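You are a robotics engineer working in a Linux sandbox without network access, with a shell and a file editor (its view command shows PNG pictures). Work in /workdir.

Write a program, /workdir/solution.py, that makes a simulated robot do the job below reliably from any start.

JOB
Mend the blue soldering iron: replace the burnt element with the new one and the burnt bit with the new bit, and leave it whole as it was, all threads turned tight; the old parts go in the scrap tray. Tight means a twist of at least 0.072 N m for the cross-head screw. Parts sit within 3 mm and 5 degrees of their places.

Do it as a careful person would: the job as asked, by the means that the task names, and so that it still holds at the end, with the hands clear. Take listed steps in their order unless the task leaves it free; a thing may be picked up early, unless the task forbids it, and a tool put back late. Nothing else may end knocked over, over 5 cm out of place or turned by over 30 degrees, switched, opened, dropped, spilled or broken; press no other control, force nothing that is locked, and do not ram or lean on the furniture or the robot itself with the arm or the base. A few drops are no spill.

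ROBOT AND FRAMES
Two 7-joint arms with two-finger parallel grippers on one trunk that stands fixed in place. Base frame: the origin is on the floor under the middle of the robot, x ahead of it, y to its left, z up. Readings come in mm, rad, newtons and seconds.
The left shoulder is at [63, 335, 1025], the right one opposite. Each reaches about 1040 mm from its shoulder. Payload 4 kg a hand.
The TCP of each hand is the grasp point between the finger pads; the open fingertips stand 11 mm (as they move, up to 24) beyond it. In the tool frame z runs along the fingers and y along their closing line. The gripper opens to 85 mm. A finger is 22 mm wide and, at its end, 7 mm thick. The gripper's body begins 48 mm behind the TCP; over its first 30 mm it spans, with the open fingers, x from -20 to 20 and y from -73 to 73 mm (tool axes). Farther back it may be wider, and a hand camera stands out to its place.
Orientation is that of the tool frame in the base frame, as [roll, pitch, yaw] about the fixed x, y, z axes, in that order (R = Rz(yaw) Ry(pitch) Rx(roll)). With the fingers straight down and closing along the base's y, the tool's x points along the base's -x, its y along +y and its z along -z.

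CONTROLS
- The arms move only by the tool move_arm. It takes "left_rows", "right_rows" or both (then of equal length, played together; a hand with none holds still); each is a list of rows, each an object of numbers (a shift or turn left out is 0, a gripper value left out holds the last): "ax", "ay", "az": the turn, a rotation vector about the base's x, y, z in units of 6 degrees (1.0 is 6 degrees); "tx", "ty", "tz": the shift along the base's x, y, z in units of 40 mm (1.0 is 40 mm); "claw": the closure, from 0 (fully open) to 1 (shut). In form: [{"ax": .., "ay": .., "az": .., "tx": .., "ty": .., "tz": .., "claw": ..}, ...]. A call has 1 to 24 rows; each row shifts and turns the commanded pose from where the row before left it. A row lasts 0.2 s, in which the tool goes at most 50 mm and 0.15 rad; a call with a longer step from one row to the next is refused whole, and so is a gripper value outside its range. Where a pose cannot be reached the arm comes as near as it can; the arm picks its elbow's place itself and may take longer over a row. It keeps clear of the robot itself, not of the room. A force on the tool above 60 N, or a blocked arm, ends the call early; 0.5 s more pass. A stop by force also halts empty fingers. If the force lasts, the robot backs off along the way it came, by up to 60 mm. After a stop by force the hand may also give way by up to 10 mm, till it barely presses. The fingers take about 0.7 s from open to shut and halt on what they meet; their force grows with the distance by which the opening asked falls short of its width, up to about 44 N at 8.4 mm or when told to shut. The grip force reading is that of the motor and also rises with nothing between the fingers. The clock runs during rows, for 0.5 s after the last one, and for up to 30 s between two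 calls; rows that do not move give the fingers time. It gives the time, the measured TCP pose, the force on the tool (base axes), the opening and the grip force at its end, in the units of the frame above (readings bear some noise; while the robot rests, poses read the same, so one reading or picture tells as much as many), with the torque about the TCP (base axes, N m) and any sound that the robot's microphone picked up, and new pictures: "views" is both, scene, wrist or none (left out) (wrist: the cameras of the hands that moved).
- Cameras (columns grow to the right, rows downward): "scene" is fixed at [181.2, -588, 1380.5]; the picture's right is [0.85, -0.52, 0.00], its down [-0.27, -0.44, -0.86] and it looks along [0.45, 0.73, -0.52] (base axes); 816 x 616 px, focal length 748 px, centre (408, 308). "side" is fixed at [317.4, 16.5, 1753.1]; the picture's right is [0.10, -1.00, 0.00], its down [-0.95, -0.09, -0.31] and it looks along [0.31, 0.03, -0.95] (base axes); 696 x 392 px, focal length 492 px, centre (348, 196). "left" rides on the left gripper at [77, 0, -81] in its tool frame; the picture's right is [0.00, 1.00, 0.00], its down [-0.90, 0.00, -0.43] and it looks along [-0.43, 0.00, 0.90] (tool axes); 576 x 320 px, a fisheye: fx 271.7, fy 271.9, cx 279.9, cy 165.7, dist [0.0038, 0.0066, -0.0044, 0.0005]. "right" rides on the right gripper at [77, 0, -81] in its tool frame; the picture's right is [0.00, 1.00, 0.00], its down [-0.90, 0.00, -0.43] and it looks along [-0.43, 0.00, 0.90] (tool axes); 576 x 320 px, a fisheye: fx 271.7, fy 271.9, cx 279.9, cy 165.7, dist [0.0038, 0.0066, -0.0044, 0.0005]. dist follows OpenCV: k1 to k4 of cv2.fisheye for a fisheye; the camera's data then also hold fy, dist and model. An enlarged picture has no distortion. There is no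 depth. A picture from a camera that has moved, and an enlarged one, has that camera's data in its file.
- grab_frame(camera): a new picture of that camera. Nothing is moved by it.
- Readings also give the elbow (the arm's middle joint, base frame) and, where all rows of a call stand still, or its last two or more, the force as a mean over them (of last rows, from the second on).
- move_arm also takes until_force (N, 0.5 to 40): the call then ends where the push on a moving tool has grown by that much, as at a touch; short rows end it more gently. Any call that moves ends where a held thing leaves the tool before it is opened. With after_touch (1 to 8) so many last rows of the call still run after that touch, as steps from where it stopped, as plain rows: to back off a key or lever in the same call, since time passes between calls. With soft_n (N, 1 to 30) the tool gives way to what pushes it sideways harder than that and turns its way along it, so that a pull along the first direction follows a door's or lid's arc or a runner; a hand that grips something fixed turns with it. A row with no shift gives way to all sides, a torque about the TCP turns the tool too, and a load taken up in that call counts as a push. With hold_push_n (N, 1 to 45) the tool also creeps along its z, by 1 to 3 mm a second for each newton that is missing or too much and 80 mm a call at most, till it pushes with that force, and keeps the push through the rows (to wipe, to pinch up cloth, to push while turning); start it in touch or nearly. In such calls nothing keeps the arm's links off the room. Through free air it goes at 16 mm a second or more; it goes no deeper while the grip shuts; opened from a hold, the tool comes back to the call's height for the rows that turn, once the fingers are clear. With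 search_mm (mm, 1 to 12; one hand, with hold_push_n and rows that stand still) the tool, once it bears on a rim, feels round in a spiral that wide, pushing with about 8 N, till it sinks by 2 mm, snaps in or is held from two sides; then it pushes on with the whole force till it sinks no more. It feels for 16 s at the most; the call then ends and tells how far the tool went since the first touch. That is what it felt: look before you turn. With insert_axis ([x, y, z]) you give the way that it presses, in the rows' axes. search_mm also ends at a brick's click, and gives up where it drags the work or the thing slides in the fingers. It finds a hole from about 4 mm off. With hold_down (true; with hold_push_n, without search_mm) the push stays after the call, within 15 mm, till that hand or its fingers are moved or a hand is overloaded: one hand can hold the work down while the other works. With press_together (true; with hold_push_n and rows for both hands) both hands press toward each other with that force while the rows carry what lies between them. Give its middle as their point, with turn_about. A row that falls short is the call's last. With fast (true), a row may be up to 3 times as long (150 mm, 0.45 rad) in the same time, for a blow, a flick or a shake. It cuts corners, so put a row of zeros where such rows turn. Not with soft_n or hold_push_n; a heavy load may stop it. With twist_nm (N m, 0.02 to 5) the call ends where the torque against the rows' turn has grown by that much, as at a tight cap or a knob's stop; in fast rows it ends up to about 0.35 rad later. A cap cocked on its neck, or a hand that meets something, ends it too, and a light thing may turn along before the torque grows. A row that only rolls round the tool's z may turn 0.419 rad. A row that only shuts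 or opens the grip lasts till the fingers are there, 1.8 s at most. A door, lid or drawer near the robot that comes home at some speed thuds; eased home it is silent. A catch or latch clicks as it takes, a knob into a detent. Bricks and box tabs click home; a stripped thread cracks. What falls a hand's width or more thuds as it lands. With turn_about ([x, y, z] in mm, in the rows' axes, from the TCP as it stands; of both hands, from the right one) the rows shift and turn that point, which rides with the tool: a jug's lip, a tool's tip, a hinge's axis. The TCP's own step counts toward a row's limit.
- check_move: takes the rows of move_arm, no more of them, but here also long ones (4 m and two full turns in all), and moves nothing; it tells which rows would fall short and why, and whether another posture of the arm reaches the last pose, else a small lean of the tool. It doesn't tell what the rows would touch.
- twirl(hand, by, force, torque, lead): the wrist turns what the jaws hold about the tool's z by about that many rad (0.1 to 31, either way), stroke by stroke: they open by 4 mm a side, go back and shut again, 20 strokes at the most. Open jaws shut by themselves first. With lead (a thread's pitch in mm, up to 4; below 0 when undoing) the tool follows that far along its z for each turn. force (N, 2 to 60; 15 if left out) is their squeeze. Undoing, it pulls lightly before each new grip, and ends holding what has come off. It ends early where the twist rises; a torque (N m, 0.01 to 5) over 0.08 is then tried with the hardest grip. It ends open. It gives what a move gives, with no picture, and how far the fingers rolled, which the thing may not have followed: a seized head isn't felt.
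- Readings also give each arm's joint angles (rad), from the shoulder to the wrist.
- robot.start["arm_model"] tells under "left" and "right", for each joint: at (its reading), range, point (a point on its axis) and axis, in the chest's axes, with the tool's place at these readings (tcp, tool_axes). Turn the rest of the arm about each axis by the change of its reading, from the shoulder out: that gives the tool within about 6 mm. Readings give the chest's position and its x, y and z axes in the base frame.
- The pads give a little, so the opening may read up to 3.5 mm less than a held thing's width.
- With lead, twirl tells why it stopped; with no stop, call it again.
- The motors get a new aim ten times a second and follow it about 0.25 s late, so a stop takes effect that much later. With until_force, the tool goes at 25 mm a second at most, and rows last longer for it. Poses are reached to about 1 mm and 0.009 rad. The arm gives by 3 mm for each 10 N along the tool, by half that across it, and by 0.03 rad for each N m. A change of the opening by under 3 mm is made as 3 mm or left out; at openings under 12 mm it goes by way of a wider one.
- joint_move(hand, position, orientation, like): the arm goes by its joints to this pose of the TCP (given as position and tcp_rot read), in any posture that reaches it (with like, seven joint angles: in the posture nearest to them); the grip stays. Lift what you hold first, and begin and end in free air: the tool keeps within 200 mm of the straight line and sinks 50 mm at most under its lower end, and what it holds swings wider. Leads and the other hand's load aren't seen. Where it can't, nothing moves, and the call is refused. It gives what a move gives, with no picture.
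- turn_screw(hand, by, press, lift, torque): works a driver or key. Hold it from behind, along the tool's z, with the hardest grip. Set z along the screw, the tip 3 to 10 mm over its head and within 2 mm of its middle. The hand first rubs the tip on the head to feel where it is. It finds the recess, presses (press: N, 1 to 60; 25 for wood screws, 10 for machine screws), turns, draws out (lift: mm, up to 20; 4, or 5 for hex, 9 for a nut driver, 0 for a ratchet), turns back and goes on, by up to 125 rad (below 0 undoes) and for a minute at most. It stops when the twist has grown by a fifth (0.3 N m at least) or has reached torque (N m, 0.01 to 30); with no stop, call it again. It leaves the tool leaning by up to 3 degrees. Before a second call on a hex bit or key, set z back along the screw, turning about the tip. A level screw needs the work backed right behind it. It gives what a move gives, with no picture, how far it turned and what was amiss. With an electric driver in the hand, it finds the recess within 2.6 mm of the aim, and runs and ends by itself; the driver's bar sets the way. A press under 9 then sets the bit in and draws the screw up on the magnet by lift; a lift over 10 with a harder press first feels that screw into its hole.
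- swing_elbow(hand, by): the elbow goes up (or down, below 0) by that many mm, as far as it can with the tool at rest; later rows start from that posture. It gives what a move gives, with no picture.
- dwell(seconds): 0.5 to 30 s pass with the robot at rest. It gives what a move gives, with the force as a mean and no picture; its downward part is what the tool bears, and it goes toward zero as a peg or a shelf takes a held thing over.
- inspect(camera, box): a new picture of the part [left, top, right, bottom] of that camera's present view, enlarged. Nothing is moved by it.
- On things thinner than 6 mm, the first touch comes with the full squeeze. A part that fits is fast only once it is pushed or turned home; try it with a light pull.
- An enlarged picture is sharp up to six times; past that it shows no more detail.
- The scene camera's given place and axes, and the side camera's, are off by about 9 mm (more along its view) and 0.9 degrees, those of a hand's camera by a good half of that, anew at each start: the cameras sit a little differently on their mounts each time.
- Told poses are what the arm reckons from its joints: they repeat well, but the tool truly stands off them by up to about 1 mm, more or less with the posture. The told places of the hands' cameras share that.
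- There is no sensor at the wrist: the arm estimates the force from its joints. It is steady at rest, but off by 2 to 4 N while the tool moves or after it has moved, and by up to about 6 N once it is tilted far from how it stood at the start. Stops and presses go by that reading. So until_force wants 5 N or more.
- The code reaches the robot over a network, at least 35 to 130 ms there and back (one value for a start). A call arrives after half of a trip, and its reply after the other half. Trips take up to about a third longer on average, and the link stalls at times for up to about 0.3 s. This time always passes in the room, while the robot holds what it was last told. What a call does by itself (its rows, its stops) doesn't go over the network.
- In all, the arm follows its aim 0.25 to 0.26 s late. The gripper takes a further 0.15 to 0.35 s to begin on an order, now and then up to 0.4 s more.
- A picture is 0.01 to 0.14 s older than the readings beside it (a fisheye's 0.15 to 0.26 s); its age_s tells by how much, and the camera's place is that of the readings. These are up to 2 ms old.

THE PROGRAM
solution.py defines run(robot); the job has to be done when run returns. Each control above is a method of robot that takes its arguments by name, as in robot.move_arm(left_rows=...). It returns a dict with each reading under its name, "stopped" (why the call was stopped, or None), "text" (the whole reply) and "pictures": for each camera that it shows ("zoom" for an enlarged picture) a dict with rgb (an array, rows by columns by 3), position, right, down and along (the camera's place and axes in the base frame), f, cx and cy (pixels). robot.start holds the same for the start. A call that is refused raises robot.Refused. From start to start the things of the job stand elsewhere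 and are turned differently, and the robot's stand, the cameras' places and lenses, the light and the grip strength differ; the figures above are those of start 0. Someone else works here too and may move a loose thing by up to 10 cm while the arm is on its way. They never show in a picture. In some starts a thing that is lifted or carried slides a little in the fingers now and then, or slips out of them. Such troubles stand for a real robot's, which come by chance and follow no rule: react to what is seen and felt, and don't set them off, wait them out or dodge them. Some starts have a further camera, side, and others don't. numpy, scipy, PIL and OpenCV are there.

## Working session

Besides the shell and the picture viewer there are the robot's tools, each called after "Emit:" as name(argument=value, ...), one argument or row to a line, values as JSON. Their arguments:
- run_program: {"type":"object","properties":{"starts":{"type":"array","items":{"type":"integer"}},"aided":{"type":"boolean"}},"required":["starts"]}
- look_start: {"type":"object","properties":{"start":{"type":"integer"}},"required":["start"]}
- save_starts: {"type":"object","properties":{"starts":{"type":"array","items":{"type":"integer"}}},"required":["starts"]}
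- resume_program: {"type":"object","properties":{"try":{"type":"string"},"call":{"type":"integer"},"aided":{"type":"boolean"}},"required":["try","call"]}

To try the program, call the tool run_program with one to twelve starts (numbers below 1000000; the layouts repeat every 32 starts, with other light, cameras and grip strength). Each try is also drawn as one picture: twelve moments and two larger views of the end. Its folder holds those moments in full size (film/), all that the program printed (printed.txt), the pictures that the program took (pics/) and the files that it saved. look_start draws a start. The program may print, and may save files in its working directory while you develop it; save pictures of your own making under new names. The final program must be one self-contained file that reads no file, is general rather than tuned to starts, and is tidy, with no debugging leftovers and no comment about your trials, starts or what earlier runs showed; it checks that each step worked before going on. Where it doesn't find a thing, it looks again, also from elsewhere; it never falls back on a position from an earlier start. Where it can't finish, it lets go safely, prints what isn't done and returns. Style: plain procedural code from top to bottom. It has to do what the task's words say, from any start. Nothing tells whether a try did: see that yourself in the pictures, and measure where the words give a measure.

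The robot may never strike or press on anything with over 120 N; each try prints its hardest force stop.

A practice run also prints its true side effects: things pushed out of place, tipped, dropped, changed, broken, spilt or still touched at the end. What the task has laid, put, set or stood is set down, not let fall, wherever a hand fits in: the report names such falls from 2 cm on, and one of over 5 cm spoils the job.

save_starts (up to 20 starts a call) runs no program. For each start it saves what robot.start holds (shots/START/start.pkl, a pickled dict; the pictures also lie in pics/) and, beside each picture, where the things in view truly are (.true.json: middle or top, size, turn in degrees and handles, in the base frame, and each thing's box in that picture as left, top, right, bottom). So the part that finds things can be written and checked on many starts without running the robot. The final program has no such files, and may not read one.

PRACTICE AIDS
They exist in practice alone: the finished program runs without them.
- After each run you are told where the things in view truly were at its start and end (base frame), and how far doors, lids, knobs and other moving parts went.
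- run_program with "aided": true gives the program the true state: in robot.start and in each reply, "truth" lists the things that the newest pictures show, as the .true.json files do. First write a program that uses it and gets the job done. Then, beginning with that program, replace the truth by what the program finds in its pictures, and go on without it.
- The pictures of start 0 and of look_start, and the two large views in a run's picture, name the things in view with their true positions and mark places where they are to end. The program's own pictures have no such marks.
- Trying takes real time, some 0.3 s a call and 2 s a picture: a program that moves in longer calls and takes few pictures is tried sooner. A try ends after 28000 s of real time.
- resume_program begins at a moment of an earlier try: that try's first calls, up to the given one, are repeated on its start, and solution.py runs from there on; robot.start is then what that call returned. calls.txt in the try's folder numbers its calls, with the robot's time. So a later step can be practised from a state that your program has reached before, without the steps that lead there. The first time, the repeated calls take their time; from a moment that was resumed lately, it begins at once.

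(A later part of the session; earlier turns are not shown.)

Emit:
run_program(
  starts=[0,1,2,3],
  aided=true,
)

```text
start 0: the program ran to its end; ended at 121 s after 42 calls; force stops 0; side effects: big bit burnt is still touched; picture: runs/021_start0/film.png
truly, at the start (base frame, mm): new element middle [552.0, 212.0, 789.0], turned 19.0 degrees; new bit middle [655.0, 275.0, 777.0], turned -89.0 degrees; cross-head screw middle [636.0, 101.0, 882.0], turned -90.0 degrees; cross-head screw middle [603.0, 120.0, 882.0], turned -90.0 degrees; burnt element middle [625.0, 120.0, 918.0], turned -90.0 degrees; burnt bit middle [625.0, 120.0, 977.0], turned -90.0 degrees; iron scrap top [656.0, -192.0, 744.0], turned -108.0 degrees
truly, at the end (base frame, mm): new element middle [552.0, 212.0, 789.0], turned 19.0 degrees; new bit middle [655.0, 275.0, 777.0], turned -89.0 degrees; cross-head screw middle [636.0, 101.0, 882.0], turned -90.0 degrees; cross-head screw middle [636.0, 139.0, 882.0], turned -90.0 degrees; cross-head screw middle [603.0, 120.0, 882.0], turned -90.0 degrees; burnt element middle [625.0, 120.0, 918.0], turned -90.0 degrees; burnt bit middle [625.0, 120.0, 1012.0], turned -90.0 degrees; iron scrap top [656.0, -192.0, 744.0], turned -108.0 degrees; screw block middle [726.0, -1.0, 751.0], turned -124.0 degrees; spares block middle [654.0, 320.0, 751.0], turned -89.0 degrees; white mains cord middle [792.0, 292.0, 745.0]; cross screwdriver middle [498.0, -128.0, 755.0], turned 107.0 degrees; leaflet middle [965.0, 31.0, 873.0], turned -96.0 degrees; scrap tray middle [656.0, -192.0, 752.0], turned -108.0 degrees

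start 1: the program ran to its end; ended at 126 s after 48 calls; force stops 0; side effects: big bit burnt is still touched; picture: runs/021_start1/film.png
truly, at the start (base frame, mm): new element middle [452.0, 423.0, 760.0], turned 107.0 degrees; new bit middle [620.0, 376.0, 777.0], turned -55.0 degrees; cross-head screw middle [586.0, 101.0, 882.0], turned -90.0 degrees; cross-head screw middle [586.0, 139.0, 882.0], turned -90.0 degrees; cross-head screw middle [553.0, 120.0, 882.0], turned -90.0 degrees; burnt element middle [575.0, 120.0, 918.0], turned -90.0 degrees; burnt bit middle [575.0, 120.0, 977.0], turned -90.0 degrees; iron scrap top [585.0, -230.0, 744.0], turned -90.0 degrees
truly, at the end (base frame, mm): new element middle [452.0, 423.0, 760.0], turned 107.0 degrees; new bit middle [620.0, 376.0, 777.0], turned -55.0 degrees; cross-head screw middle [586.0, 101.0, 882.0], turned -90.0 degrees; cross-head screw middle [586.0, 139.0, 882.0], turned -90.0 degrees; cross-head screw middle [553.0, 120.0, 882.0], turned -90.0 degrees; burnt element middle [575.0, 120.0, 918.0], turned -90.0 degrees; burnt bit middle [585.0, -261.0, 848.0], turned -91.0 degrees; iron scrap top [585.0, -230.0, 744.0], turned -90.0 degrees; scrap tray middle [585.0, -230.0, 752.0], turned -90.0 degrees; cross screwdriver middle [470.0, -156.0, 755.0], turned 91.0 degrees; screw block middle [699.0, -34.0, 751.0], turned -110.0 degrees; wire brush middle [945.0, -350.0, 760.0], turned -65.0 degrees; spares block middle [594.0, 413.0, 751.0], turned -55.0 degrees; leaflet middle [913.0, 32.0, 873.0], turned -86.0 degrees

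start 2: the program ran to its end; ended at 128 s after 48 calls; force stops 0; side effects: big bit burnt is still touched; picture: runs/021_start2/film.png
truly, at the start (base frame, mm): new element middle [527.0, 131.0, 789.0], turned 70.0 degrees; new bit middle [604.0, 243.0, 777.0], turned -119.0 degrees; cross-head screw middle [636.0, 1.0, 882.0], turned -90.0 degrees; cross-head screw middle [603.0, 20.0, 882.0], turned -90.0 degrees; burnt element middle [625.0, 20.0, 918.0], turned -90.0 degrees; burnt bit middle [625.0, 20.0, 977.0], turned -90.0 degrees; iron scrap top [693.0, -386.0, 744.0], turned -103.0 degrees; cross screwdriver middle [516.0, -214.0, 755.0], turned 99.0 degrees
truly, at the end (base frame, mm): new element middle [527.0, 131.0, 789.0], turned 70.0 degrees; new bit middle [604.0, 243.0, 777.0], turned -119.0 degrees; cross-head screw middle [636.0, 1.0, 882.0], turned -90.0 degrees; cross-head screw middle [603.0, 20.0, 882.0], turned -90.0 degrees; burnt element middle [625.0, 20.0, 918.0], turned -90.0 degrees; burnt bit middle [686.0, -414.0, 850.0], turned -142.0 degrees; iron scrap top [693.0, -386.0, 744.0], turned -103.0 degrees; scrap tray middle [693.0, -386.0, 752.0], turned -103.0 degrees; cross screwdriver middle [516.0, -214.0, 755.0], turned 99.0 degrees; screw block middle [739.0, -175.0, 751.0], turned -89.0 degrees; wire brush middle [995.0, -450.0, 760.0], turned -65.0 degrees

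start 3: the program ran to its end; ended at 120 s after 41 calls; force stops 0; side effects: big bit burnt is still touched; picture: runs/021_start3/film.png
truly, at the start (base frame, mm): new element middle [550.0, 232.0, 789.0], turned -80.0 degrees; new bit middle [683.0, 296.0, 777.0], turned -83.0 degrees; cross-head screw middle [686.0, 89.0, 882.0], turned -90.0 degrees; cross-head screw middle [653.0, 70.0, 882.0], turned -90.0 degrees; burnt element middle [675.0, 70.0, 918.0], turned -90.0 degrees; burnt bit middle [675.0, 70.0, 977.0], turned -90.0 degrees; iron scrap top [730.0, -316.0, 744.0], turned -81.0 degrees; cross screwdriver middle [540.0, -126.0, 755.0], turned 65.0 degrees
truly, at the end (base frame, mm): new element middle [550.0, 232.0, 789.0], turned -80.0 degrees; new bit middle [683.0, 296.0, 777.0], turned -83.0 degrees; cross-head screw middle [686.0, 51.0, 882.0], turned -90.0 degrees; cross-head screw middle [686.0, 89.0, 882.0], turned -90.0 degrees; cross-head screw middle [653.0, 70.0, 882.0], turned -90.0 degrees; burnt element middle [675.0, 70.0, 918.0], turned -90.0 degrees; burnt bit middle [675.0, 68.0, 1012.0], turned -90.0 degrees; iron scrap top [730.0, -316.0, 744.0], turned -81.0 degrees; screw block middle [717.0, -123.0, 751.0], turned -70.0 degrees; cross screwdriver middle [540.0, -126.0, 755.0], turned 65.0 degrees; white mains cord middle [842.0, 242.0, 745.0]; spares block middle [678.0, 341.0, 751.0], turned -83.0 degrees; leaflet middle [1015.0, -36.0, 873.0], turned -90.0 degrees
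```

```bash
cd /workdir && for i in 0 1 2 3; do echo "=== $i"; tail -n 30 runs/021_start$i/log.txt | cut -c1-220; done; wc -l src/*.py; cat mk.sh
```

```text
=== 0
search driver (<[ 527.1 -227.9  758.2] z[-0.29  0.95 -0.04]>,0.78)
search element (<[552.  212.5 740.3] z[0. 0. 1.]>,0.78)
=== step 1 scrapping the burnt bit call 33 t 76.5 real 144
>take (old bit,(<[ 614.5 -210.8  748.5] z[ 0.95 -0.32 -0.  ]>,<[ 673.2 -230.6  748.5] z[-0.95  0.32  0.  ]>)) c 33 t 76.5
 choose_grip  -> (right,(75,39,(0,0,18))) 
 fit#0 v [36] ['iron', 'element'] q 0.64 d [-2.36  1.18 -3.2 ] [ 0.    0.   -0.01]
 fit#1 v [36] ['bit'] q 0.78 d [0.05 0.03 1.88] [ 0.16  0.45 -0.  ]
 grip_and_lift  -> True w 8.0 F [1.6 1.  2.5]
take  -> right 
>deliver  c 42 t 120.6
 route right 1 cost 14.9 [ 632.15 -216.77  866.56] [ 0.47  0.69  0.33  1.54 -0.11  0.72  2.65]
Traceback (most recent call last):
  File "solution.py", line 1295, in run
    step(*args)
    ~~~~^^^^^^^
  File "solution.py", line 1161, in carry
    goal = deliver(hand, host, seats, depth)
  File "solution.py", line 1236, in g
    try: r = f(*a, **k)
             ~^^^^^^^^^
  File "solution.py", line 974, in deliver
    number, spin = choices[begin_route(hand, routes, OPENING[kind])]
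                           ~~~~~~~~~~~^^^^^^^^^^^^^^^^^^^^^^^^^^^^^
  File "solution.py", line 1262, in begin_route
    try: return _begin(hand, routes, opening, skip, extra)
                ~~~~~~^^^^^^^^^^^^^^^^^^^^^^^^^^^^^^^^^^^^
  File "solution.py", line 311, in begin_route
    raise Failed("the %s hand finds no way to get there" % hand)
<run_path>.Failed: the right hand finds no way to get there

=== 1
 route right 1 cost 11.3 [ 571.09 -260.67  866.01] [ 0.07  0.54 -0.12  1.82  0.21  0.54  2.8 ]
 fit#2 v [47] ['tray'] q 0.95 d [ 1.13 -0.08 -3.83] [ 0.    0.   -0.03]
 search tray (<[ 585.7 -230.9  736.9] z[ 0. -0.  1.]>,0.95)
Traceback (most recent call last):
  File "solution.py", line 1295, in run
    step(*args)
    ~~~~^^^^^^^
  File "solution.py", line 1161, in carry
    goal = deliver(hand, host, seats, depth)
  File "solution.py", line 1236, in g
    try: r = f(*a, **k)
             ~^^^^^^^^^
  File "solution.py", line 980, in deliver
    see_grasp(hand)
    ~~~~~~~~~^^^^^^
  File "solution.py", line 899, in see_grasp
    frame, quality = refine([view], parts, spread)
                     ~~~~~~^^^^^^^^^^^^^^^^^^^^^^^
  File "solution.py", line 1244, in refine
    r = _refine(views, parts, spread)
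  File "solution.py", line 589, in refine
    score = rate_poses(views, parts, place(origin, shifts), origin[1] @ turn(np.radians(turns)), slack, max(3, 2 * slack))
  File "solution.py", line 578, in rate_poses
    score[some] += (sample(edges, pixels) * doubled(normals)).sum((1, 2))
                    ~~~~~~^^^^^^^^^^^^^^^
  File "solution.py", line 484, in sample
    return values[:pixels.size // 2].reshape(pixels.shape[:-1] + (-1,))
           ~~~~~~~~~~~~~~~~~~~~~~~~~~~~~~~~~^^^^^^^^^^^^^^^^^^^^^^^^^^^
ValueError: cannot reshape array of size 0 into shape (501,0,newaxis)

=== 2
>deliver  c 42 t 117.5
 fit#2 v [47] ['tray'] q 0.95 d [ 1.06 -0.96 -1.55] [-0.    0.   -0.14]
 search tray (<[ 693.5 -387.2  737. ] z[ 0. -0.  1.]>,0.95)
Traceback (most recent call last):
  File "solution.py", line 1295, in run
    step(*args)
    ~~~~^^^^^^^
  File "solution.py", line 1161, in carry
    goal = deliver(hand, host, seats, depth)
  File "solution.py", line 1236, in g
    try: r = f(*a, **k)
             ~^^^^^^^^^
  File "solution.py", line 980, in deliver
    see_grasp(hand)
    ~~~~~~~~~^^^^^^
  File "solution.py", line 899, in see_grasp
    frame, quality = refine([view], parts, spread)
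                     ~~~~~~^^^^^^^^^^^^^^^^^^^^^^^
  File "solution.py", line 1244, in refine
    r = _refine(views, parts, spread)
  File "solution.py", line 589, in refine
    score = rate_poses(views, parts, place(origin, shifts), origin[1] @ turn(np.radians(turns)), slack, max(3, 2 * slack))
  File "solution.py", line 578, in rate_poses
    score[some] += (sample(edges, pixels) * doubled(normals)).sum((1, 2))
                    ~~~~~~^^^^^^^^^^^^^^^
  File "solution.py", line 484, in sample
    return values[:pixels.size // 2].reshape(pixels.shape[:-1] + (-1,))
           ~~~~~~~~~~~~~~~~~~~~~~~~~~~~~~~~~^^^^^^^^^^^^^^^^^^^^^^^^^^^
ValueError: cannot reshape array of size 0 into shape (501,0,newaxis)

=== 3
search driver (<[ 497.2 -219.9  759.2] z[ 0.43  0.9  -0.06]>,0.71)
search element (<[550.7 232.  739.7] z[0. 0. 1.]>,0.83)
=== step 1 scrapping the burnt bit call 33 t 75.8 real 142
>take (old bit,(<[ 705.8 -349.9  743.4] z[ 0.99  0.17 -0.  ]>,<[ 767.  -339.7  743.4] z[-0.99 -0.17  0.  ]>)) c 33 t 75.8
 choose_grip  -> (right,(75,39,(0,0,18))) 
 fit#0 v [36] ['iron', 'element'] q 0.67 d [-0.92 -0.15 -1.01] [-0.   -0.    0.19]
 fit#1 v [36] ['bit'] q 0.76 d [0.07 0.07 0.53] [ 0.44 -0.2  -0.  ]
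 grip_and_lift  -> True w 7.6 F [-3.4  1.3  0.6]
take  -> right 
>deliver  c 41 t 119.5
 route right 1 cost 71.5 [ 723.45 -346.98  860.04] [-0.52  1.12 -1.16  1.22  1.11  1.14  2.73]
Traceback (most recent call last):
  File "solution.py", line 1295, in run
    step(*args)
    ~~~~^^^^^^^
  File "solution.py", line 1161, in carry
    goal = deliver(hand, host, seats, depth)
  File "solution.py", line 1236, in g
    try: r = f(*a, **k)
             ~^^^^^^^^^
  File "solution.py", line 974, in deliver
    number, spin = choices[begin_route(hand, routes, OPENING[kind])]
                           ~~~~~~~~~~~^^^^^^^^^^^^^^^^^^^^^^^^^^^^^
  File "solution.py", line 1262, in begin_route
    try: return _begin(hand, routes, opening, skip, extra)
                ~~~~~~^^^^^^^^^^^^^^^^^^^^^^^^^^^^^^^^^^^^
  File "solution.py", line 311, in begin_route
    raise Failed("the %s hand finds no way to get there" % hand)
<run_path>.Failed: the right hand finds no way to get there

  115 src/dev.py
  320 src/p1.py
   55 src/p2.py
   37 src/p3.py
  216 src/p4.py
   60 src/p5.py
  131 src/p6.py
  179 src/p7.py
  149 src/p8.py
   38 src/p9.py
 1300 total
#!/bin/bash
# usage: mk.sh LAST "SKIP" "RESUME"
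cd /workdir
cat src/p[1-9].py src/dev.py > solution.py
echo "LAST=${1:-99}; SKIP=[${2}]; RESUME=${3:-None}" >> solution.py
python -c "import ast;ast.parse(open('/workdir/solution.py').read())" && wc -l solution.py
```

```bash
cd /workdir && cat src/p1.py
```

```text
"""Mend the soldering iron: change its element and its bit.

Lengths are in mm. A pose is a pair (position, rotation matrix). The frame of a
round part has its origin at the part's foot and its z along the part's axis.
"""
import functools
import itertools
import time

import cv2
import numpy as np
from scipy.optimize import least_squares
from scipy.spatial.transform import Rotation

X, Y, UP = np.eye(3)
HANDS = ("left", "right")
SIDE = {"left": 1, "right": -1}

state = {}      # the robot, its last reading, the cameras' mounts, the bench's height
things = {}     # name -> pose in the base frame, as last seen or set down
hosts = {}      # name -> the thing that it sits on or in
held = {}       # hand -> (name, pose in the tool frame)


class Failed(Exception):
    """A step did not work."""


class Dropped(Failed):
    """A thing has left the fingers; the arguments are its name and the place."""


def kind_of(name):
    return name.split()[-1]


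def other_hand(hand):
    return HANDS[hand == "left"]


# ---------------------------------------------------------------- geometry

def unit(v):
    return v / np.linalg.norm(v, axis=-1, keepdims=True)


def turn(vector):
    return Rotation.from_rotvec(vector).as_matrix()


def turn_between(a, b):
    return Rotation.from_matrix(b @ np.swapaxes(a, -1, -2)).as_rotvec()


def about(axis, degrees):
    return turn(axis * np.radians(degrees))


def heading(degrees):
    return about(UP, degrees) @ X


def bearing(v):
    return np.degrees(np.arctan2(v[1], v[0]))


def join(a, b):
    return a[0] + a[1] @ b[0], a[1] @ b[1]


def invert(a):
    return -a[1].T @ a[0], a[1].T


def place(frame, points):
    return np.asarray(points, float) @ frame[1].T + frame[0]


def shifted(frame, shift):
    return frame[0] + shift, frame[1]


def backed(tool, distance):
    return shifted(tool, -distance * tool[1][:, 2])


def spun(frame, degrees):
    return frame[0], frame[1] @ about(UP, degrees)


def tool_axes(side, tilt):
    """The tool leans by tilt from straight down, its wrist toward the bearing side, its camera on top."""
    return about(UP, side) @ about(Y, tilt + 180)


# ---------------------------------------------------------------- readings and plain moves

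def call(name, **args):
    reply = getattr(state["robot"], name)(**args)
    if "left_position" in reply:
        state["now"] = reply
    return reply


def reading(hand, name):
    return np.array(state["now"][hand + "_" + name], float)


def pose(hand):
    return reading(hand, "position"), Rotation.from_euler("xyz", reading(hand, "tcp_rot")).as_matrix()


def width(hand):
    return float(reading(hand, "gripper_width"))


def fingertip(opening):
    """How far the fingertips stand beyond the TCP."""
    return np.sqrt(57.5 ** 2 - (opening / 2 - 5.7) ** 2) - 33


def row(shift=(0, 0, 0), spin=(0, 0, 0)):
    values = np.r_[np.asarray(shift) / 40, np.degrees(spin) / 6]
    return dict(zip(("tx", "ty", "tz", "ax", "ay", "az"), values.tolist()))


def check_grip(hand):
    if hand in held and width(hand) < THICKNESS[kind_of(held[hand][0])] / 2:
        name, grasp = held.pop(hand)
        raise Dropped(name, join(pose(hand), grasp)[0])


def play(hand, rows, **how):
    """Run rows; tell why they were stopped, if they were."""
    for first in range(0, len(rows), 24):
        stopped = call("move_arm", **{hand + "_rows": rows[first:first + 24]}, **how)["stopped"]
        check_grip(hand)
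        if stopped:
            return stopped
    return None


def shift_by(hand, shift, step=30, **how):
    count = int(np.linalg.norm(shift) / step) + 1
    return play(hand, [row(np.asarray(shift) / count)] * count, **how)


def move_to(hand, goal, step=30, **how):
    start = pose(hand)
    shift, spin = goal[0] - start[0], turn_between(start[1], goal[1])
    count = int(max(np.linalg.norm(shift) / step, np.linalg.norm(spin) / 0.14)) + 1
    return play(hand, [row(shift / count, spin / count)] * count, **how)


def settle(hand, point, goal, within=0.5, tries=4):
    """Nudge the tool until a point of the tool frame is at the goal."""
    for _ in range(tries):
        miss = goal - place(pose(hand), point)
        if np.linalg.norm(miss) < within:
            break
        shift_by(hand, 0.85 * miss)


def set_fingers(hand, opening):
    call("move_arm", **{hand + "_rows": [{"claw": float(np.clip(1 - opening / 85, 0, 1))}]})


# ---------------------------------------------------------------- the arm's model

def chain(hand, angles):
    """Tool poses, joint points and joint axes for many sets of joint angles."""
    model = state["arms"][hand]
    axes = np.tile(np.array(state["now"]["chest axes"]).T, (len(angles), 1, 1))
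    origin = np.tile(state["now"]["chest position"], (len(angles), 1))
    points, hinges = [], []
    for k in range(7):
        point, hinge = np.array(model["point"][k]), unit(np.array(model["axis"][k]))
        points.append(axes @ point + origin)
        hinges.append(axes @ hinge)
        axes = axes @ turn(np.outer(angles[:, k] - model["at"][k], hinge))
        origin = points[-1] - axes @ point
    return (axes @ model["tcp"] + origin, axes @ np.array(model["tool_axes"]).T,
            np.stack(points, 1), np.stack(hinges, 1))


def solve_joints(hand, angles, position, axes, rounds):
    """Damped inverse kinematics; gives the angles, the miss in mm and the nearness to a singular posture."""
    low, high = np.array(state["arms"][hand]["range"]).T
    for _ in range(rounds):
        at, facing, points, hinges = chain(hand, angles)
        miss = np.hstack([(position - at) / 300, turn_between(facing, axes)])
        rates = np.concatenate([np.cross(hinges, at[:, None] - points) / 300, hinges], 2)
        gram = np.swapaxes(rates, 1, 2) @ rates
        step = (rates @ np.linalg.solve(gram + 1e-3 * np.eye(6), miss[..., None]))[..., 0]
        step /= np.maximum(1, np.abs(step).max(1, keepdims=True) / 0.5)
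        angles = np.clip(angles + step, low + 0.06, high - 0.06)
    return angles, 300 * np.linalg.norm(miss, axis=1), np.sqrt(np.abs(np.linalg.eigvalsh(gram)[:, 0]))


def arm_balls(hand, angles, opening):
    """Balls that cover the hand and the forearm: their middles and radii."""
    at, facing, points, _ = chain(hand, angles)
    tip, half = fingertip(opening), opening / 2
    balls = [(77, 0, -105, 30), (45, 0, -120, 25), (0, 0, -70, 25)]
    balls += [(0, 0, z, 46) for z in (-115, -155, -195, -235, -275)] + [(0, 0, -310, 58)]
    for s in (-1, 1):
        balls += [(x, s * (half + y), tip - z, 0) for x in (-11, 11) for y, z in ((0, 0), (7, 0), (10, 18), (16, 38))]
        balls += [(0, s * (half + 12), tip - 55, 17), (0, s * (half / 3 + 40), -63, 21)]
    balls = np.array(balls)
    middles = at[:, None] + balls[:, :3] @ np.swapaxes(facing, 1, 2)
    forearm = [points[:, 5] + (points[:, 3] - points[:, 5]) * f for f in (0.2, 0.4, 0.6, 0.8, 1)]
    return np.concatenate([middles, np.stack(forearm, 1)], 1), np.r_[balls[:, 3], [55] * 5]


def gaps(middles, radii, skip=()):
    """The room that each ball has from the bench and from the known things on it."""
    room = middles[..., 2] - state["bench"]
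    for name, frame in things.items():
        if name in skip:
            continue
        for a, b, radius, top in BULK[kind_of(name)]:
            a, b = place(frame, [a, b])
            run = (b - a)[:2]
            off = middles[..., :2] - a[:2]
            off = off - np.clip(off @ run / (run @ run + 1e-9), 0, 1)[..., None] * run
            out, over = np.linalg.norm(off, axis=-1) - radius, middles[..., 2] - max(a[2], b[2]) - top
            room = np.minimum(room, np.hypot(np.maximum(out, 0), np.maximum(over, 0))
                              + np.minimum(np.maximum(out, over), 0))
    return room - radii


def load_balls(hand, angles):
    """Balls that cover what the hand holds."""
    if hand not in held:
        return np.empty((len(angles), 0, 3)), np.empty(0)
    name, grasp = held[hand]
    at, facing, _, _ = chain(hand, angles)
    balls = np.array([(*end, radius) for a, b, radius, _ in BULK[kind_of(name)] for end in np.linspace(a, b, 5)])
    return at[:, None] + place(grasp, balls[:, :3]) @ np.swapaxes(facing, 1, 2), balls[:, 3]


def clearance(hand, angles, opening, skip=(), loaded=False):
    """The least room of the arm, and if loaded of what it holds, in each posture."""
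    middles, radii = arm_balls(hand, angles, opening)
    room = (gaps(middles, radii, skip) - np.minimum(radii, 30) / 3).min(1)
    middles, radii = middles[:, radii > 20], radii[radii > 20]
    if loaded and hand in held:
        load = load_balls(hand, angles)
        room = np.minimum(room, gaps(*load, skip).min(1))
        middles, radii = np.concatenate([middles, load[0]], 1), np.r_[radii, load[1]]
    other = other_hand(hand)
    posture = reading(other, "joint angles")[None]
    for theirs, their_radii in (arm_balls(other, posture, width(other)), load_balls(other, posture)):
        apart = np.linalg.norm(middles[:, :, None] - theirs[0], axis=-1) - radii[:, None] - their_radii
        room = np.minimum(room, apart.min((1, 2), initial=1e3) - 10)
    return room


def rate_routes(hand, routes, opening, skip=()):
    """For each route, a list of tool poses: its cost and the best posture to begin it in."""
    here = reading(hand, "joint angles")
    seeds = [here] + [[here[0] / 2, 0.6, 0, 1.5, roll, pitch, spin] for roll, pitch in ((0, 1), (0, -0.6), (1.5, 1), (-1.5, 1))
                      for spin in (-2, 0, 2)]
    positions = np.repeat([[p for p, _ in route] for route in routes], len(seeds), 0)
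    axes = np.repeat([[a for _, a in route] for route in routes], len(seeds), 0)
    low, high = np.array(state["arms"][hand]["range"]).T
    first = angles = solve_joints(hand, np.tile(seeds, (len(routes), 1)), positions[:, 0], axes[:, 0], 20)[0]
    worst = np.zeros(len(angles))
    for k in range(positions.shape[1]):
        angles, miss, ease = solve_joints(hand, angles, positions[:, k], axes[:, k], 5)
        margin = np.minimum(angles - low, high - angles).min(1)
        room = clearance(hand, angles, opening, skip)
        worst = np.maximum(worst, 10 * np.maximum(miss - 0.5, 0) + 20 * np.maximum(0.3 - margin, 0)
                           + 60 * np.maximum(0.12 - ease, 0) + 10 * np.maximum(0.5 - room, 0)
                           + 0.15 * np.maximum(12 - room, 0) + np.maximum(np.abs(angles[:, 2]) - 0.8, 0))
    cost = (worst + 0.3 * np.abs(first - here).max(1)).reshape(len(routes), -1)
    return cost.min(1), first.reshape(len(routes), -1, 7)[np.arange(len(routes)), cost.argmin(1)]


def travel(hand, goal):
    """Go by the joints to a posture, on the lowest way that is clear."""
    ends = np.array([reading(hand, "joint angles"), goal])
    at, facing, points, _ = chain(hand, ends)
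    inward = unit((points[:, 1] - at) * (1, 1, 0))
    ways = [ends]
    for height, back in ((100, 0), (160, 0), (220, 0), (290, 0), (290, 80), (360, 60), (360, 160)):
        raised = at + back * inward
        raised[:, 2] = np.maximum(at[:, 2], state["bench"] + height)
        ways.append(np.vstack([ends[0], solve_joints(hand, ends, raised, facing, 10)[0], ends[1]]))
    wanted = min(20, clearance(hand, ends, width(hand), loaded=True).min() - 2)
    rooms = [clearance(hand, np.vstack([np.linspace(a, b, 25) for a, b in zip(way, way[1:])]), width(hand), loaded=True).min()
             for way in ways]
    way = ways[int(np.argmax(np.minimum(rooms, wanted)))]
    if max(rooms) < min(wanted, 3):
        raise Failed("no clear way for the %s arm" % hand)
    for a, b in zip(way, way[1:]):
        for angles in np.linspace(a, b, int(np.ceil(np.abs(b - a)[:6].max() / 1.0 - 0.005)) + 1)[1:]:
            at, facing, _, _ = chain(hand, angles[None])
            stopped = call("joint_move", hand=hand, position=at[0].tolist(), like=angles.tolist(),
                           orientation=Rotation.from_matrix(facing[0]).as_euler("xyz").tolist())["stopped"]
            check_grip(hand)
            if stopped:
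                raise Failed("the %s arm was stopped on its way" % hand)


def begin_route(hand, routes, opening, skip=(), extra=0):
    """Choose the best of the routes, go to its first pose and give its number."""
    costs, postures = rate_routes(hand, routes, opening, skip)
    best = int(np.argmin(costs + extra))
    if costs[best] > 12:
        raise Failed("the %s hand finds no way to get there" % hand)
    travel(hand, postures[best])
    return best


def park(hand):
    if np.linalg.norm(pose(hand)[0] - (380, 430 * SIDE[hand], state["bench"] + 380)) < 20:
        return
    begin_route(hand, [[(np.array([380, 430 * SIDE[hand], state["bench"] + 380]), tool_axes(side, 10))]
                       for side in (120, 180, 240)], width(hand))
```

```bash
cd /workdir && cat src/p2.py src/p3.py src/p4.py
```

```text
# ---------------------------------------------------------------- the things' shapes

def rectangle(length, breadth, z, corner=0):
    x, y = length / 2, breadth / 2
    return ([((corner - x, s * y, z), (x - corner, s * y, z)) for s in (-1, 1)]
            + [((s * x, corner - y, z), (s * x, y - corner, z)) for s in (-1, 1)])


def ring(z, radius, bearings):
    return [(*(22 * heading(b))[:2], z, radius) for b in bearings]


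# Colours as log(red / green), log(green / blue) and how far they may be off.
COLOURS = {"yellow": (0.21, 1.04, 0.5), "red": (0.7, 0.24, 0.33), "wood": (0.25, 0.45, 0.2), "orange": (0.42, 0.35, 0.2),
           "grey": (0.04, 0.06, 0.15)}
# profile: the round wall as (z, radius); rims: circles as (x, y, z, radius); edges: straight lines;
# spot: a point near its middle; size: how far it reaches from there; grain: the size of its telling features;
# rests: ways to rest on the bench as (tilt, height of the spot, colour of the spot).
SHAPES = {
    "screw": {"profile": [(0, 2.5), (9.5, 2.5), (9.5, 4.5), (19, 4.5)], "rims": [(0, 0, 19, 3.7), (0, 0, 9.5, 4.5)],
              "spot": (0, 0, 14), "size": 15, "grain": 1.5, "rests": [(90, 4.5, "grey"), (180, 5, None)]},
    "bit": {"profile": [(0, 4), (46.5, 4), (62, 0.8)], "rims": [(0, 0, 0, 4)],
            "spot": (0, 0, 50), "size": 45, "grain": 2.5, "rests": [(90, 4, "grey")]},
    "element": {"profile": [(0, 6), (11, 6), (11, 30), (12.5, 30), (12.5, 9.15), (99, 9.15)],
                "rims": [(0, 0, 12.5, 30), (0, 0, 11, 30), (0, 0, 12.5, 9.15), (0, 0, 99, 9.15), (0, 0, 99, 4.4)]
                + ring(12.5, 2.9, range(0, 360, 60)),
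                "spot": (0, 0, 50), "size": 55, "grain": 4.5, "rests": [(0, 50, None), (103.5, 20, "grey")]},
    "driver": {"profile": [(1, 7), (4, 12.5), (7, 15.3), (11, 16.3), (50, 16.3), (62, 15.3), (79, 12.4), (85, 12), (94.5, 13.1),
                           (97.5, 12.7), (100.5, 11.5), (103.1, 8), (104, 3), (200.5, 3), (204, 0.5)],
               "rims": [(0, 0, 16, 16.3), (0, 0, 79, 12.4), (0, 0, 101, 11), (0, 0, 188.5, 3)],
               "spot": (0, 0, 92), "size": 112, "grain": 5, "rests": [(91.8, 13, "orange")]},
    "iron": {"profile": [(-14, 30), (-2, 30)], "rims": [(0, 0, -2, 30), (0, 0, -14, 30)],
             "spot": (0, 0, 0), "size": 40, "grain": 5, "rests": [(0, 142, None)]},
    "tray": {"edges": rectangle(160, 120, 25, 10), "spot": (0, 0, 4), "size": 100, "grain": 6, "rests": [(0, 4, "yellow")]},
    "rack": {"edges": rectangle(160, 50, 22), "rims": [(x, 0, 22, 2.7) for x in (-60, -30, 0)] + [(52, 0, 22, 7.1)],
             "spot": (15, 0, 22), "size": 90, "grain": 5, "rests": [(0, 22, "red")]},
    "spares": {"edges": rectangle(140, 50, 22), "rims": [(-30, 0, 22, 7.3), (45, 0, 22, 5)],
               "spot": (0, 0, 22), "size": 75, "grain": 5, "rests": [(0, 22, "wood")]},
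    "pivot": {},
    "pad": {"edges": [((0, y, -15), (0, y, 15)) for y in (-2.5, 2.5)] + [((0, -2, z), (0, 2, z)) for z in (-17, 17)] * 2},
}
THICKNESS = {"screw": 9, "bit": 8, "element": 18, "driver": 26}
# Room that a thing takes up: walls from a to b in its frame, their half width and their height above the line.
BULK = {
    "screw": [((0, 0, 3), (0, 0, 15), 4.5, 4)],
    "bit": [((0, 0, 4), (0, 0, 58), 4, 4)],
    "element": [((0, 0, 9), (0, 0, 90), 9, 9), ((-21, 0, 11), (21, 0, 11), 9, 1), ((0, -21, 11), (0, 21, 11), 9, 1)],
    "driver": [((0, 0, 17), (0, 0, 87), 17, 17), ((0, 0, 100), (0, 0, 201), 3, 3)],
    "iron": [((0, 0, 0), (0, 0, 0), 30, 0), ((-10, 0, -60), (10, 0, -60), 48, 0)],
    "tray": [(a, b, 3, 25) for a, b in rectangle(154, 114, 0)],
    "rack": [((-60, 0, 0), (60, 0, 0), 28, 22)],
    "spares": [((-50, 0, 0), (50, 0, 0), 28, 22)],
}


# ---------------------------------------------------------------- pictures

MOUNT = np.array([77.0, 0, -81]), about(Y, -25.42) @ about(UP, 90)


def snap(hand, box):
    """An enlarged picture from a hand's camera, taken at rest."""
    time.sleep(0.3)
    picture = call("inspect", camera=hand, box=[int(v) for v in box])["pictures"]["zoom"]
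    axes = Rotation.from_matrix(np.array([picture[k] for k in ("right", "down", "along")]).T).as_matrix()
    return {"hand": hand, "tool": join((np.array(picture["position"]), axes), invert(MOUNT)), "opening": width(hand),
            "f": picture["f"], "centre": np.array([picture["cx"], picture["cy"]]) - 0.5, "rgb": picture["rgb"]}


def look(hand, point, reach):
    """A picture of all that lies within reach of a point."""
    seen = place(invert(join(pose(hand), state["mounts"][hand])), point)
    aside = np.hypot(*seen[:2]) + 1e-6
    middle = 272 * np.arctan2(aside, seen[2]) * seen[:2] / aside + (280, 166)
    half = np.clip(272 * reach / np.linalg.norm(seen), 27, 159)
    middle = np.clip(middle, (half + 90, half), (470 - half, 320 - half))
    return snap(hand, np.r_[middle - half, middle + half])


def camera(view):
    return join(view["tool"], state["mounts"][view["hand"]])


def project(view, points):
    seen = place(invert(camera(view)), points)
    return seen[..., :2] / np.maximum(seen[..., 2:], 1) * view["f"] + view["centre"]


def rays(view, pixels):
    return np.concatenate([(pixels - view["centre"]) / view["f"], np.ones_like(pixels[..., :1])], -1) @ camera(view)[1].T


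# ---------------------------------------------------------------- fitting shapes to pictures

@functools.lru_cache(None)
def sample_shape(kind, spacing):
    """Points and tangents on a shape's edges; heights, radii and slopes on its round wall."""
    shape = SHAPES[kind]
    points, tangents, wall = [np.empty((0, 3))], [np.empty((0, 3))], [np.empty((0, 3))]
    for x, y, z, radius in shape.get("rims", ()):
        angles = np.linspace(0, 2 * np.pi, int(6 * radius / spacing + 12 / max(spacing, 2)), endpoint=False)
        out = np.c_[np.cos(angles), np.sin(angles), 0 * angles]
        points.append(out * radius + (x, y, z))
        tangents.append(np.cross(UP, out))
    for a, b in np.array(shape.get("edges", ()), float):
        points.append(np.linspace(a, b, 2 * int(np.linalg.norm(b - a) / spacing) + 3)[1::2])
        tangents.append(unit(b - a) + 0 * points[-1])
    profile = np.array(shape.get("profile", ()), float)
    for a, b in zip(profile, profile[1:]):
        if b[0] - a[0] > 2.5:
            steps = np.linspace(a, b, 2 * int((b[0] - a[0] + 4) / spacing) + 3)[1::2]
            wall.append(np.c_[steps, np.full(len(steps), (b[1] - a[1]) / (b[0] - a[0]))])
    return np.vstack(points), np.vstack(tangents), np.vstack(wall).T


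def outline(view, kind, positions, axes, spacing):
    """For many poses of a shape: the points of its edges and silhouette, their pixels and the lines' normals there."""
    points, tangents, (z, radius, slope) = sample_shape(kind, spacing)
    eye = ((camera(view)[0] - positions)[:, None] @ axes)[:, 0]
    cosine = (radius - slope * (z - eye[:, 2:])) / np.hypot(eye[:, :1], eye[:, 1:2])
    points, tangents = [np.tile(points, (len(eye), 1, 1))], [np.tile(tangents, (len(eye), 1, 1))]
    for sign in (-1, 1):
        angle = np.arctan2(eye[:, 1:2], eye[:, :1]) + sign * np.arccos(np.clip(cosine, -1, 1))
        out = np.stack([np.cos(angle), np.sin(angle), 0 * angle], -1)
        points.append(out * radius[:, None] + z[:, None] * UP)
        tangents.append((out * slope[:, None] + UP) * (np.abs(cosine) < 0.9)[..., None])
    points = np.concatenate(points, 1) @ np.swapaxes(axes, 1, 2) + positions[:, None]
    pixels = project(view, points)
    along = project(view, points + np.concatenate(tangents, 1) @ np.swapaxes(axes, 1, 2)) - pixels
    return points, pixels, along[..., ::-1] * (1, -1) / (np.linalg.norm(along, axis=-1, keepdims=True) + 1e-6)


def behind_fingers(view, points):
    start = place(invert(view["tool"]), points)
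    way = state["mounts"][view["hand"]][0] - start
    tip, half = fingertip(view["opening"]), view["opening"] / 2
    hidden = np.zeros(points.shape[:-1], bool)
    for low, high in (((-11.6, half + 1, tip - 39), (11.6, half + 9, tip - 1)), ((-11.6, half + 8, tip - 39), (11.6, half + 17, tip - 7)),
                      ((-21, half + 1, -90), (21, 76, tip - 39)), ((-38, 0, -120), (38, 45, -55))):
        for mirror in ((1, 1, 1), (1, -1, 1)):
            cuts = (np.array([low, high])[:, None] * mirror - start.reshape(-1, 3)) / (way.reshape(-1, 3) + 1e-9)
            hidden |= (np.maximum(cuts.min(0).max(1), 0) < np.minimum(cuts.max(0).min(1), 1)).reshape(hidden.shape)
    return hidden


def behind_part(view, points, kind, frame):
    if "profile" not in SHAPES[kind]:
        return np.zeros(len(points), bool)
    z, radius = np.array(SHAPES[kind]["profile"], float).T
    start = place(invert(frame), points)
    way = place(invert(frame), camera(view)[0]) - start
    nearest = np.maximum(-(start * way)[:, :2].sum(1) / (way * way)[:, :2].sum(1), 0.003)
    shares = np.c_[(z - start[:, 2:]) / way[:, 2:], nearest]
    limit = np.c_[np.tile(radius, (len(points), 1)), np.interp(start[:, 2] + nearest * way[:, 2], z, radius, 0, 0)]
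    out = np.linalg.norm(start[:, None, :2] + shares[..., None] * way[:, None, :2], axis=-1)
    return ((out < limit - 0.3) & (shares > 0.002) & (shares < 1)).any(1)


def sample(image, pixels):
    flat = np.resize(np.clip(pixels, -9, 9999).astype(np.float32), (pixels.size // 2000 + 1, 1000, 2))
    values = cv2.remap(image, flat, None, cv2.INTER_LINEAR).reshape(-1, image.shape[2])
    return values[:pixels.size // 2].reshape(pixels.shape[:-1] + (-1,))


def doubled(normals):
    return np.stack([normals[..., 0] ** 2 - normals[..., 1] ** 2, 2 * normals[..., 0] * normals[..., 1]], -1)


def layers(view, blur):
    """The picture blurred by so many pixels, and the direction of its edges as a doubled angle."""
    blur = 1.4 ** round(np.log(np.clip(blur, 1, 15)) / np.log(1.4))
    if blur not in view:
        smooth = cv2.GaussianBlur(np.sqrt(view["rgb"].astype(np.float32) + 10), (0, 0), blur)
        gy, gx = np.gradient(smooth * blur, axis=(0, 1))
        edges = np.dstack([(gx * gx - gy * gy).sum(2), 2 * (gx * gy).sum(2)]) / ((gx * gx + gy * gy).sum(2, keepdims=True) + 0.5)
        view[blur] = smooth ** 2 - 10, edges
    return view[blur]


def carried(parts, frame):
    """The parts, moved as one body till the first has that pose."""
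    return [(kind, join(frame, join(invert(parts[0][1]), own))) for kind, own in parts]


def fit(views, parts, spread, slack=1.5):
    """Move parts as one body, by about spread (mm and degrees, in the first part's axes), onto the edges in the views.

    Gives the first part's pose and the share of the visible outline that lies on edges.
    """
    origin = parts[0][1]
    spread = np.maximum(spread, 1e-3) * np.repeat([1, np.pi / 180], 3)
    others = [(kind_of(name), frame) for name, frame in things.items()]
    others += [(kind_of(name), join(pose(hand), grasp)) for hand, (name, grasp) in held.items()]
    others = [(kind, frame) for kind, frame in others if all(kind != k or np.linalg.norm(frame[0] - f[0]) > 25 for k, f in parts)]
    move = np.zeros(6)
    for reach in np.geomspace(slack, 0.35, 6):
        frame = join(origin, (move[:3], turn(move[3:])))
        moved = carried(parts, frame)
        rates, offsets, weights, scales = [], [], [], []
        for view in views:
            lines = [outline(view, kind, f[0][None], f[1][None], 1.5) for kind, f in moved]
            points, pixels, normals = (np.vstack([line[k][0] for line in lines]) for k in range(3))
            shown = normals.any(1) & (pixels > 5).all(1) & (pixels < np.array(view["rgb"].shape[1::-1]) - 6).all(1)
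            if parts[0][0] != "pad":
                shown &= ~behind_fingers(view, points)
            for kind, f in moved + others:
                shown &= ~behind_part(view, points, kind, f)
            points, pixels, normals = points[shown], pixels[shown], normals[shown]
            if len(points) < 8:
                continue
            eye, facing = camera(view)
            zoom = view["f"] / ((points - eye) @ facing[:, 2])
            push = np.c_[normals, -((pixels - view["centre"]) * normals).sum(1) / view["f"]] @ facing.T
            offset, weight = nearest_edges(view, pixels, normals, max(2, reach * zoom.mean()))
            rates.append(np.c_[push @ origin[1], np.cross(points - frame[0], push) @ origin[1]])
            offsets.append(offset / zoom)
            weights.append(weight)
            scales.append(np.maximum(0.2, 0.8 / zoom))
        if not rates:
            return origin, 0
        rates, offsets, weights, scales = np.vstack(rates), np.hstack(offsets), np.hstack(weights), np.hstack(scales)
        step = np.zeros(6)
        for scale in np.geomspace(reach, reach / 4, 5):
            trust = weights / (1 + ((offsets - rates @ step) / np.maximum(scale, scales)) ** 2) ** 2 / (4 * scales) ** 2
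            step = np.linalg.solve(rates.T @ (rates * trust[:, None]) + np.diag(spread ** -2), rates.T @ (trust * offsets) - move / spread ** 2)
        move += step
    agree = weights @ (np.abs(offsets - rates @ step) < 1.5 * scales)
    return join(origin, (move[:3], turn(move[3:]))), agree / max(len(weights) + 10, 0.25 * len(shown))


def nearest_edges(view, pixels, normals, reach):
    """How far the best edge lies from each pixel along its normal, and how clear it is."""
    image, edges = layers(view, 1)
    steps = np.arange(-reach - 1, reach + 1.01, 0.5)
    across = pixels[:, None] + normals[:, None] * steps[:, None]
    cut = sum(sample(image, across + k * normals[:, None, ::-1] * (1, -1)) for k in (-1.5, 0, 1.5)) / 3
    slope = np.linalg.norm(cut[:, 2:] - cut[:, :-2], axis=2) / np.sqrt(cut[:, 1:-1].mean(2) + 10)
    peak = (slope[:, 1:-1] >= slope[:, 2:]) & (slope[:, 1:-1] > slope[:, :-2])
    merit = np.sqrt(slope[:, 1:-1]) * peak * np.exp(-(steps[2:-2] / reach) ** 2)
    best, each = merit.argmax(1) + 1, np.arange(len(pixels))
    a, b, c = (slope[each, best + k] for k in (-1, 0, 1))
    offset = steps[best + 1] + np.clip(0.25 * (a - c) / np.minimum(a - 2 * b + c, -1e-6), -0.25, 0.25)
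    straight = (unit(sample(edges, across[each, best + 1]) + 1e-9) * doubled(normals)).sum(1) > 0.7
    return offset, np.clip(b / 0.8, 0, 1) * peak.any(1) * straight


def rate_poses(views, parts, positions, axes, slack, spacing):
    """How well edges run along the parts' outlines, to within slack, for many poses of the first part."""
    score = np.zeros(len(positions))
    for view in views:
        seen = np.flatnonzero((np.abs(project(view, positions) - 288) < 288 + 1e9 * (len(positions) < 999)).all(1))
        for some in np.array_split(seen, len(seen) // 3000 + 1) if len(seen) else ():
            edges = layers(view, 0.6 * slack * view["f"] / np.linalg.norm(positions[seen[::50]] - camera(view)[0], axis=1).mean())[1]
            for kind, (offset, turned) in carried(parts, (np.zeros(3), np.eye(3))):
                _, pixels, normals = outline(view, kind, positions[some] + axes[some] @ offset, axes[some] @ turned, spacing)
                score[some] += (sample(edges, pixels) * doubled(normals)).sum((1, 2))
    return score


def refine(views, parts, spread):
    """Like fit, but first tries many poses within the spread, so as not to catch on the wrong edges."""
    origin, spread, dice = parts[0][1], np.array(spread, float), np.random.default_rng(0)
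    moves, stride = np.zeros((1, 6)), 1.0
    for slack in np.geomspace(max(spread[:3].max() / 2, 0.6), 0.5, 3):
        moves = np.vstack([moves, moves[dice.integers(len(moves), size=500)] + dice.normal(size=(500, 6)) * stride])
        shifts, turns = np.split(moves * spread, 2, 1)
        score = rate_poses(views, parts, place(origin, shifts), origin[1] @ turn(np.radians(turns)), slack, max(3, 2 * slack))
        moves = moves[np.argsort(0.01 * score.max() * (moves ** 2).sum(1) - score)[:15]]
        stride *= 0.4
    best = join(origin, ((moves[0] * spread)[:3], about((moves[0] * spread)[3:], 1)))
    return fit(views, carried(parts, best), spread)


def rate_colour(views, points, colour, blur):
    """Above 0 where the views mostly show that colour."""
    score = np.zeros(len(points))
    for view in views:
        rgb = sample(layers(view, blur * view["f"] / np.linalg.norm(points - camera(view)[0], axis=1).mean())[0], project(view, points))
        off = np.linalg.norm(-np.diff(np.log(rgb + 5)) - COLOURS[colour][:2], axis=1) / COLOURS[colour][2]
        score += np.maximum(1 - off ** 2, -0.3) * (rgb.min(1) > 0) * ~behind_fingers(view, points)
    return score


def search(views, parts, middle, reach):
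    """Find parts, the first of which rests on the bench within reach (x, y) of middle; gives its pose and the fit's quality."""
    shape = SHAPES[parts[0][0]]
    spot, grain, found = np.array(shape["spot"], float), shape["grain"], [(None, 0)]
    for tilt, height, colour in shape["rests"]:
        grid = np.meshgrid(*[np.arange(m - r, m + r, grain) for m, r in zip(middle, reach)], [state["bench"] + height])
        anchors, yaws = np.stack(grid, -1).reshape(-1, 3), (0, 60)
        if colour:
            score = rate_colour(views, anchors, colour, grain / 3)
            anchors = anchors[np.argsort(-score)[:min(3000, (score > 0).sum())]]
            yaws = np.arange(0, 360, 100 * grain / shape["size"])
        axes = np.tile([about(UP, yaw) @ about(Y, tilt) for yaw in yaws], (len(anchors), 1, 1))
        positions = np.repeat(anchors, len(yaws), 0) - axes @ spot
        keep = np.argsort(-rate_poses(views, parts, positions, axes, grain, 4 * grain))[:900]
        positions, axes = positions[keep], axes[keep]
        score = rate_poses(views, parts, positions, axes, 0.8 * grain, grain)
        for _ in range(min(6, len(score))):
            guess = positions[score.argmax()], axes[score.argmax()]
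            score[np.linalg.norm(positions - guess[0], axis=1) + 30 * np.linalg.norm(axes - guess[1], axis=(1, 2)) < 5 * grain] = -1e9
            near = sorted(views, key=lambda view: np.abs(project(view, place(guess, spot)) - (288, 230)).max())[:3]
            lean, spin = 3 * (tilt % 180 > 0), 15 if "profile" in shape else 3
            found.append(refine(near, carried(parts, guess), (grain / 1.5, grain / 1.5, 2, lean, lean, spin)))
    return max(found, key=lambda each: each[1])
```

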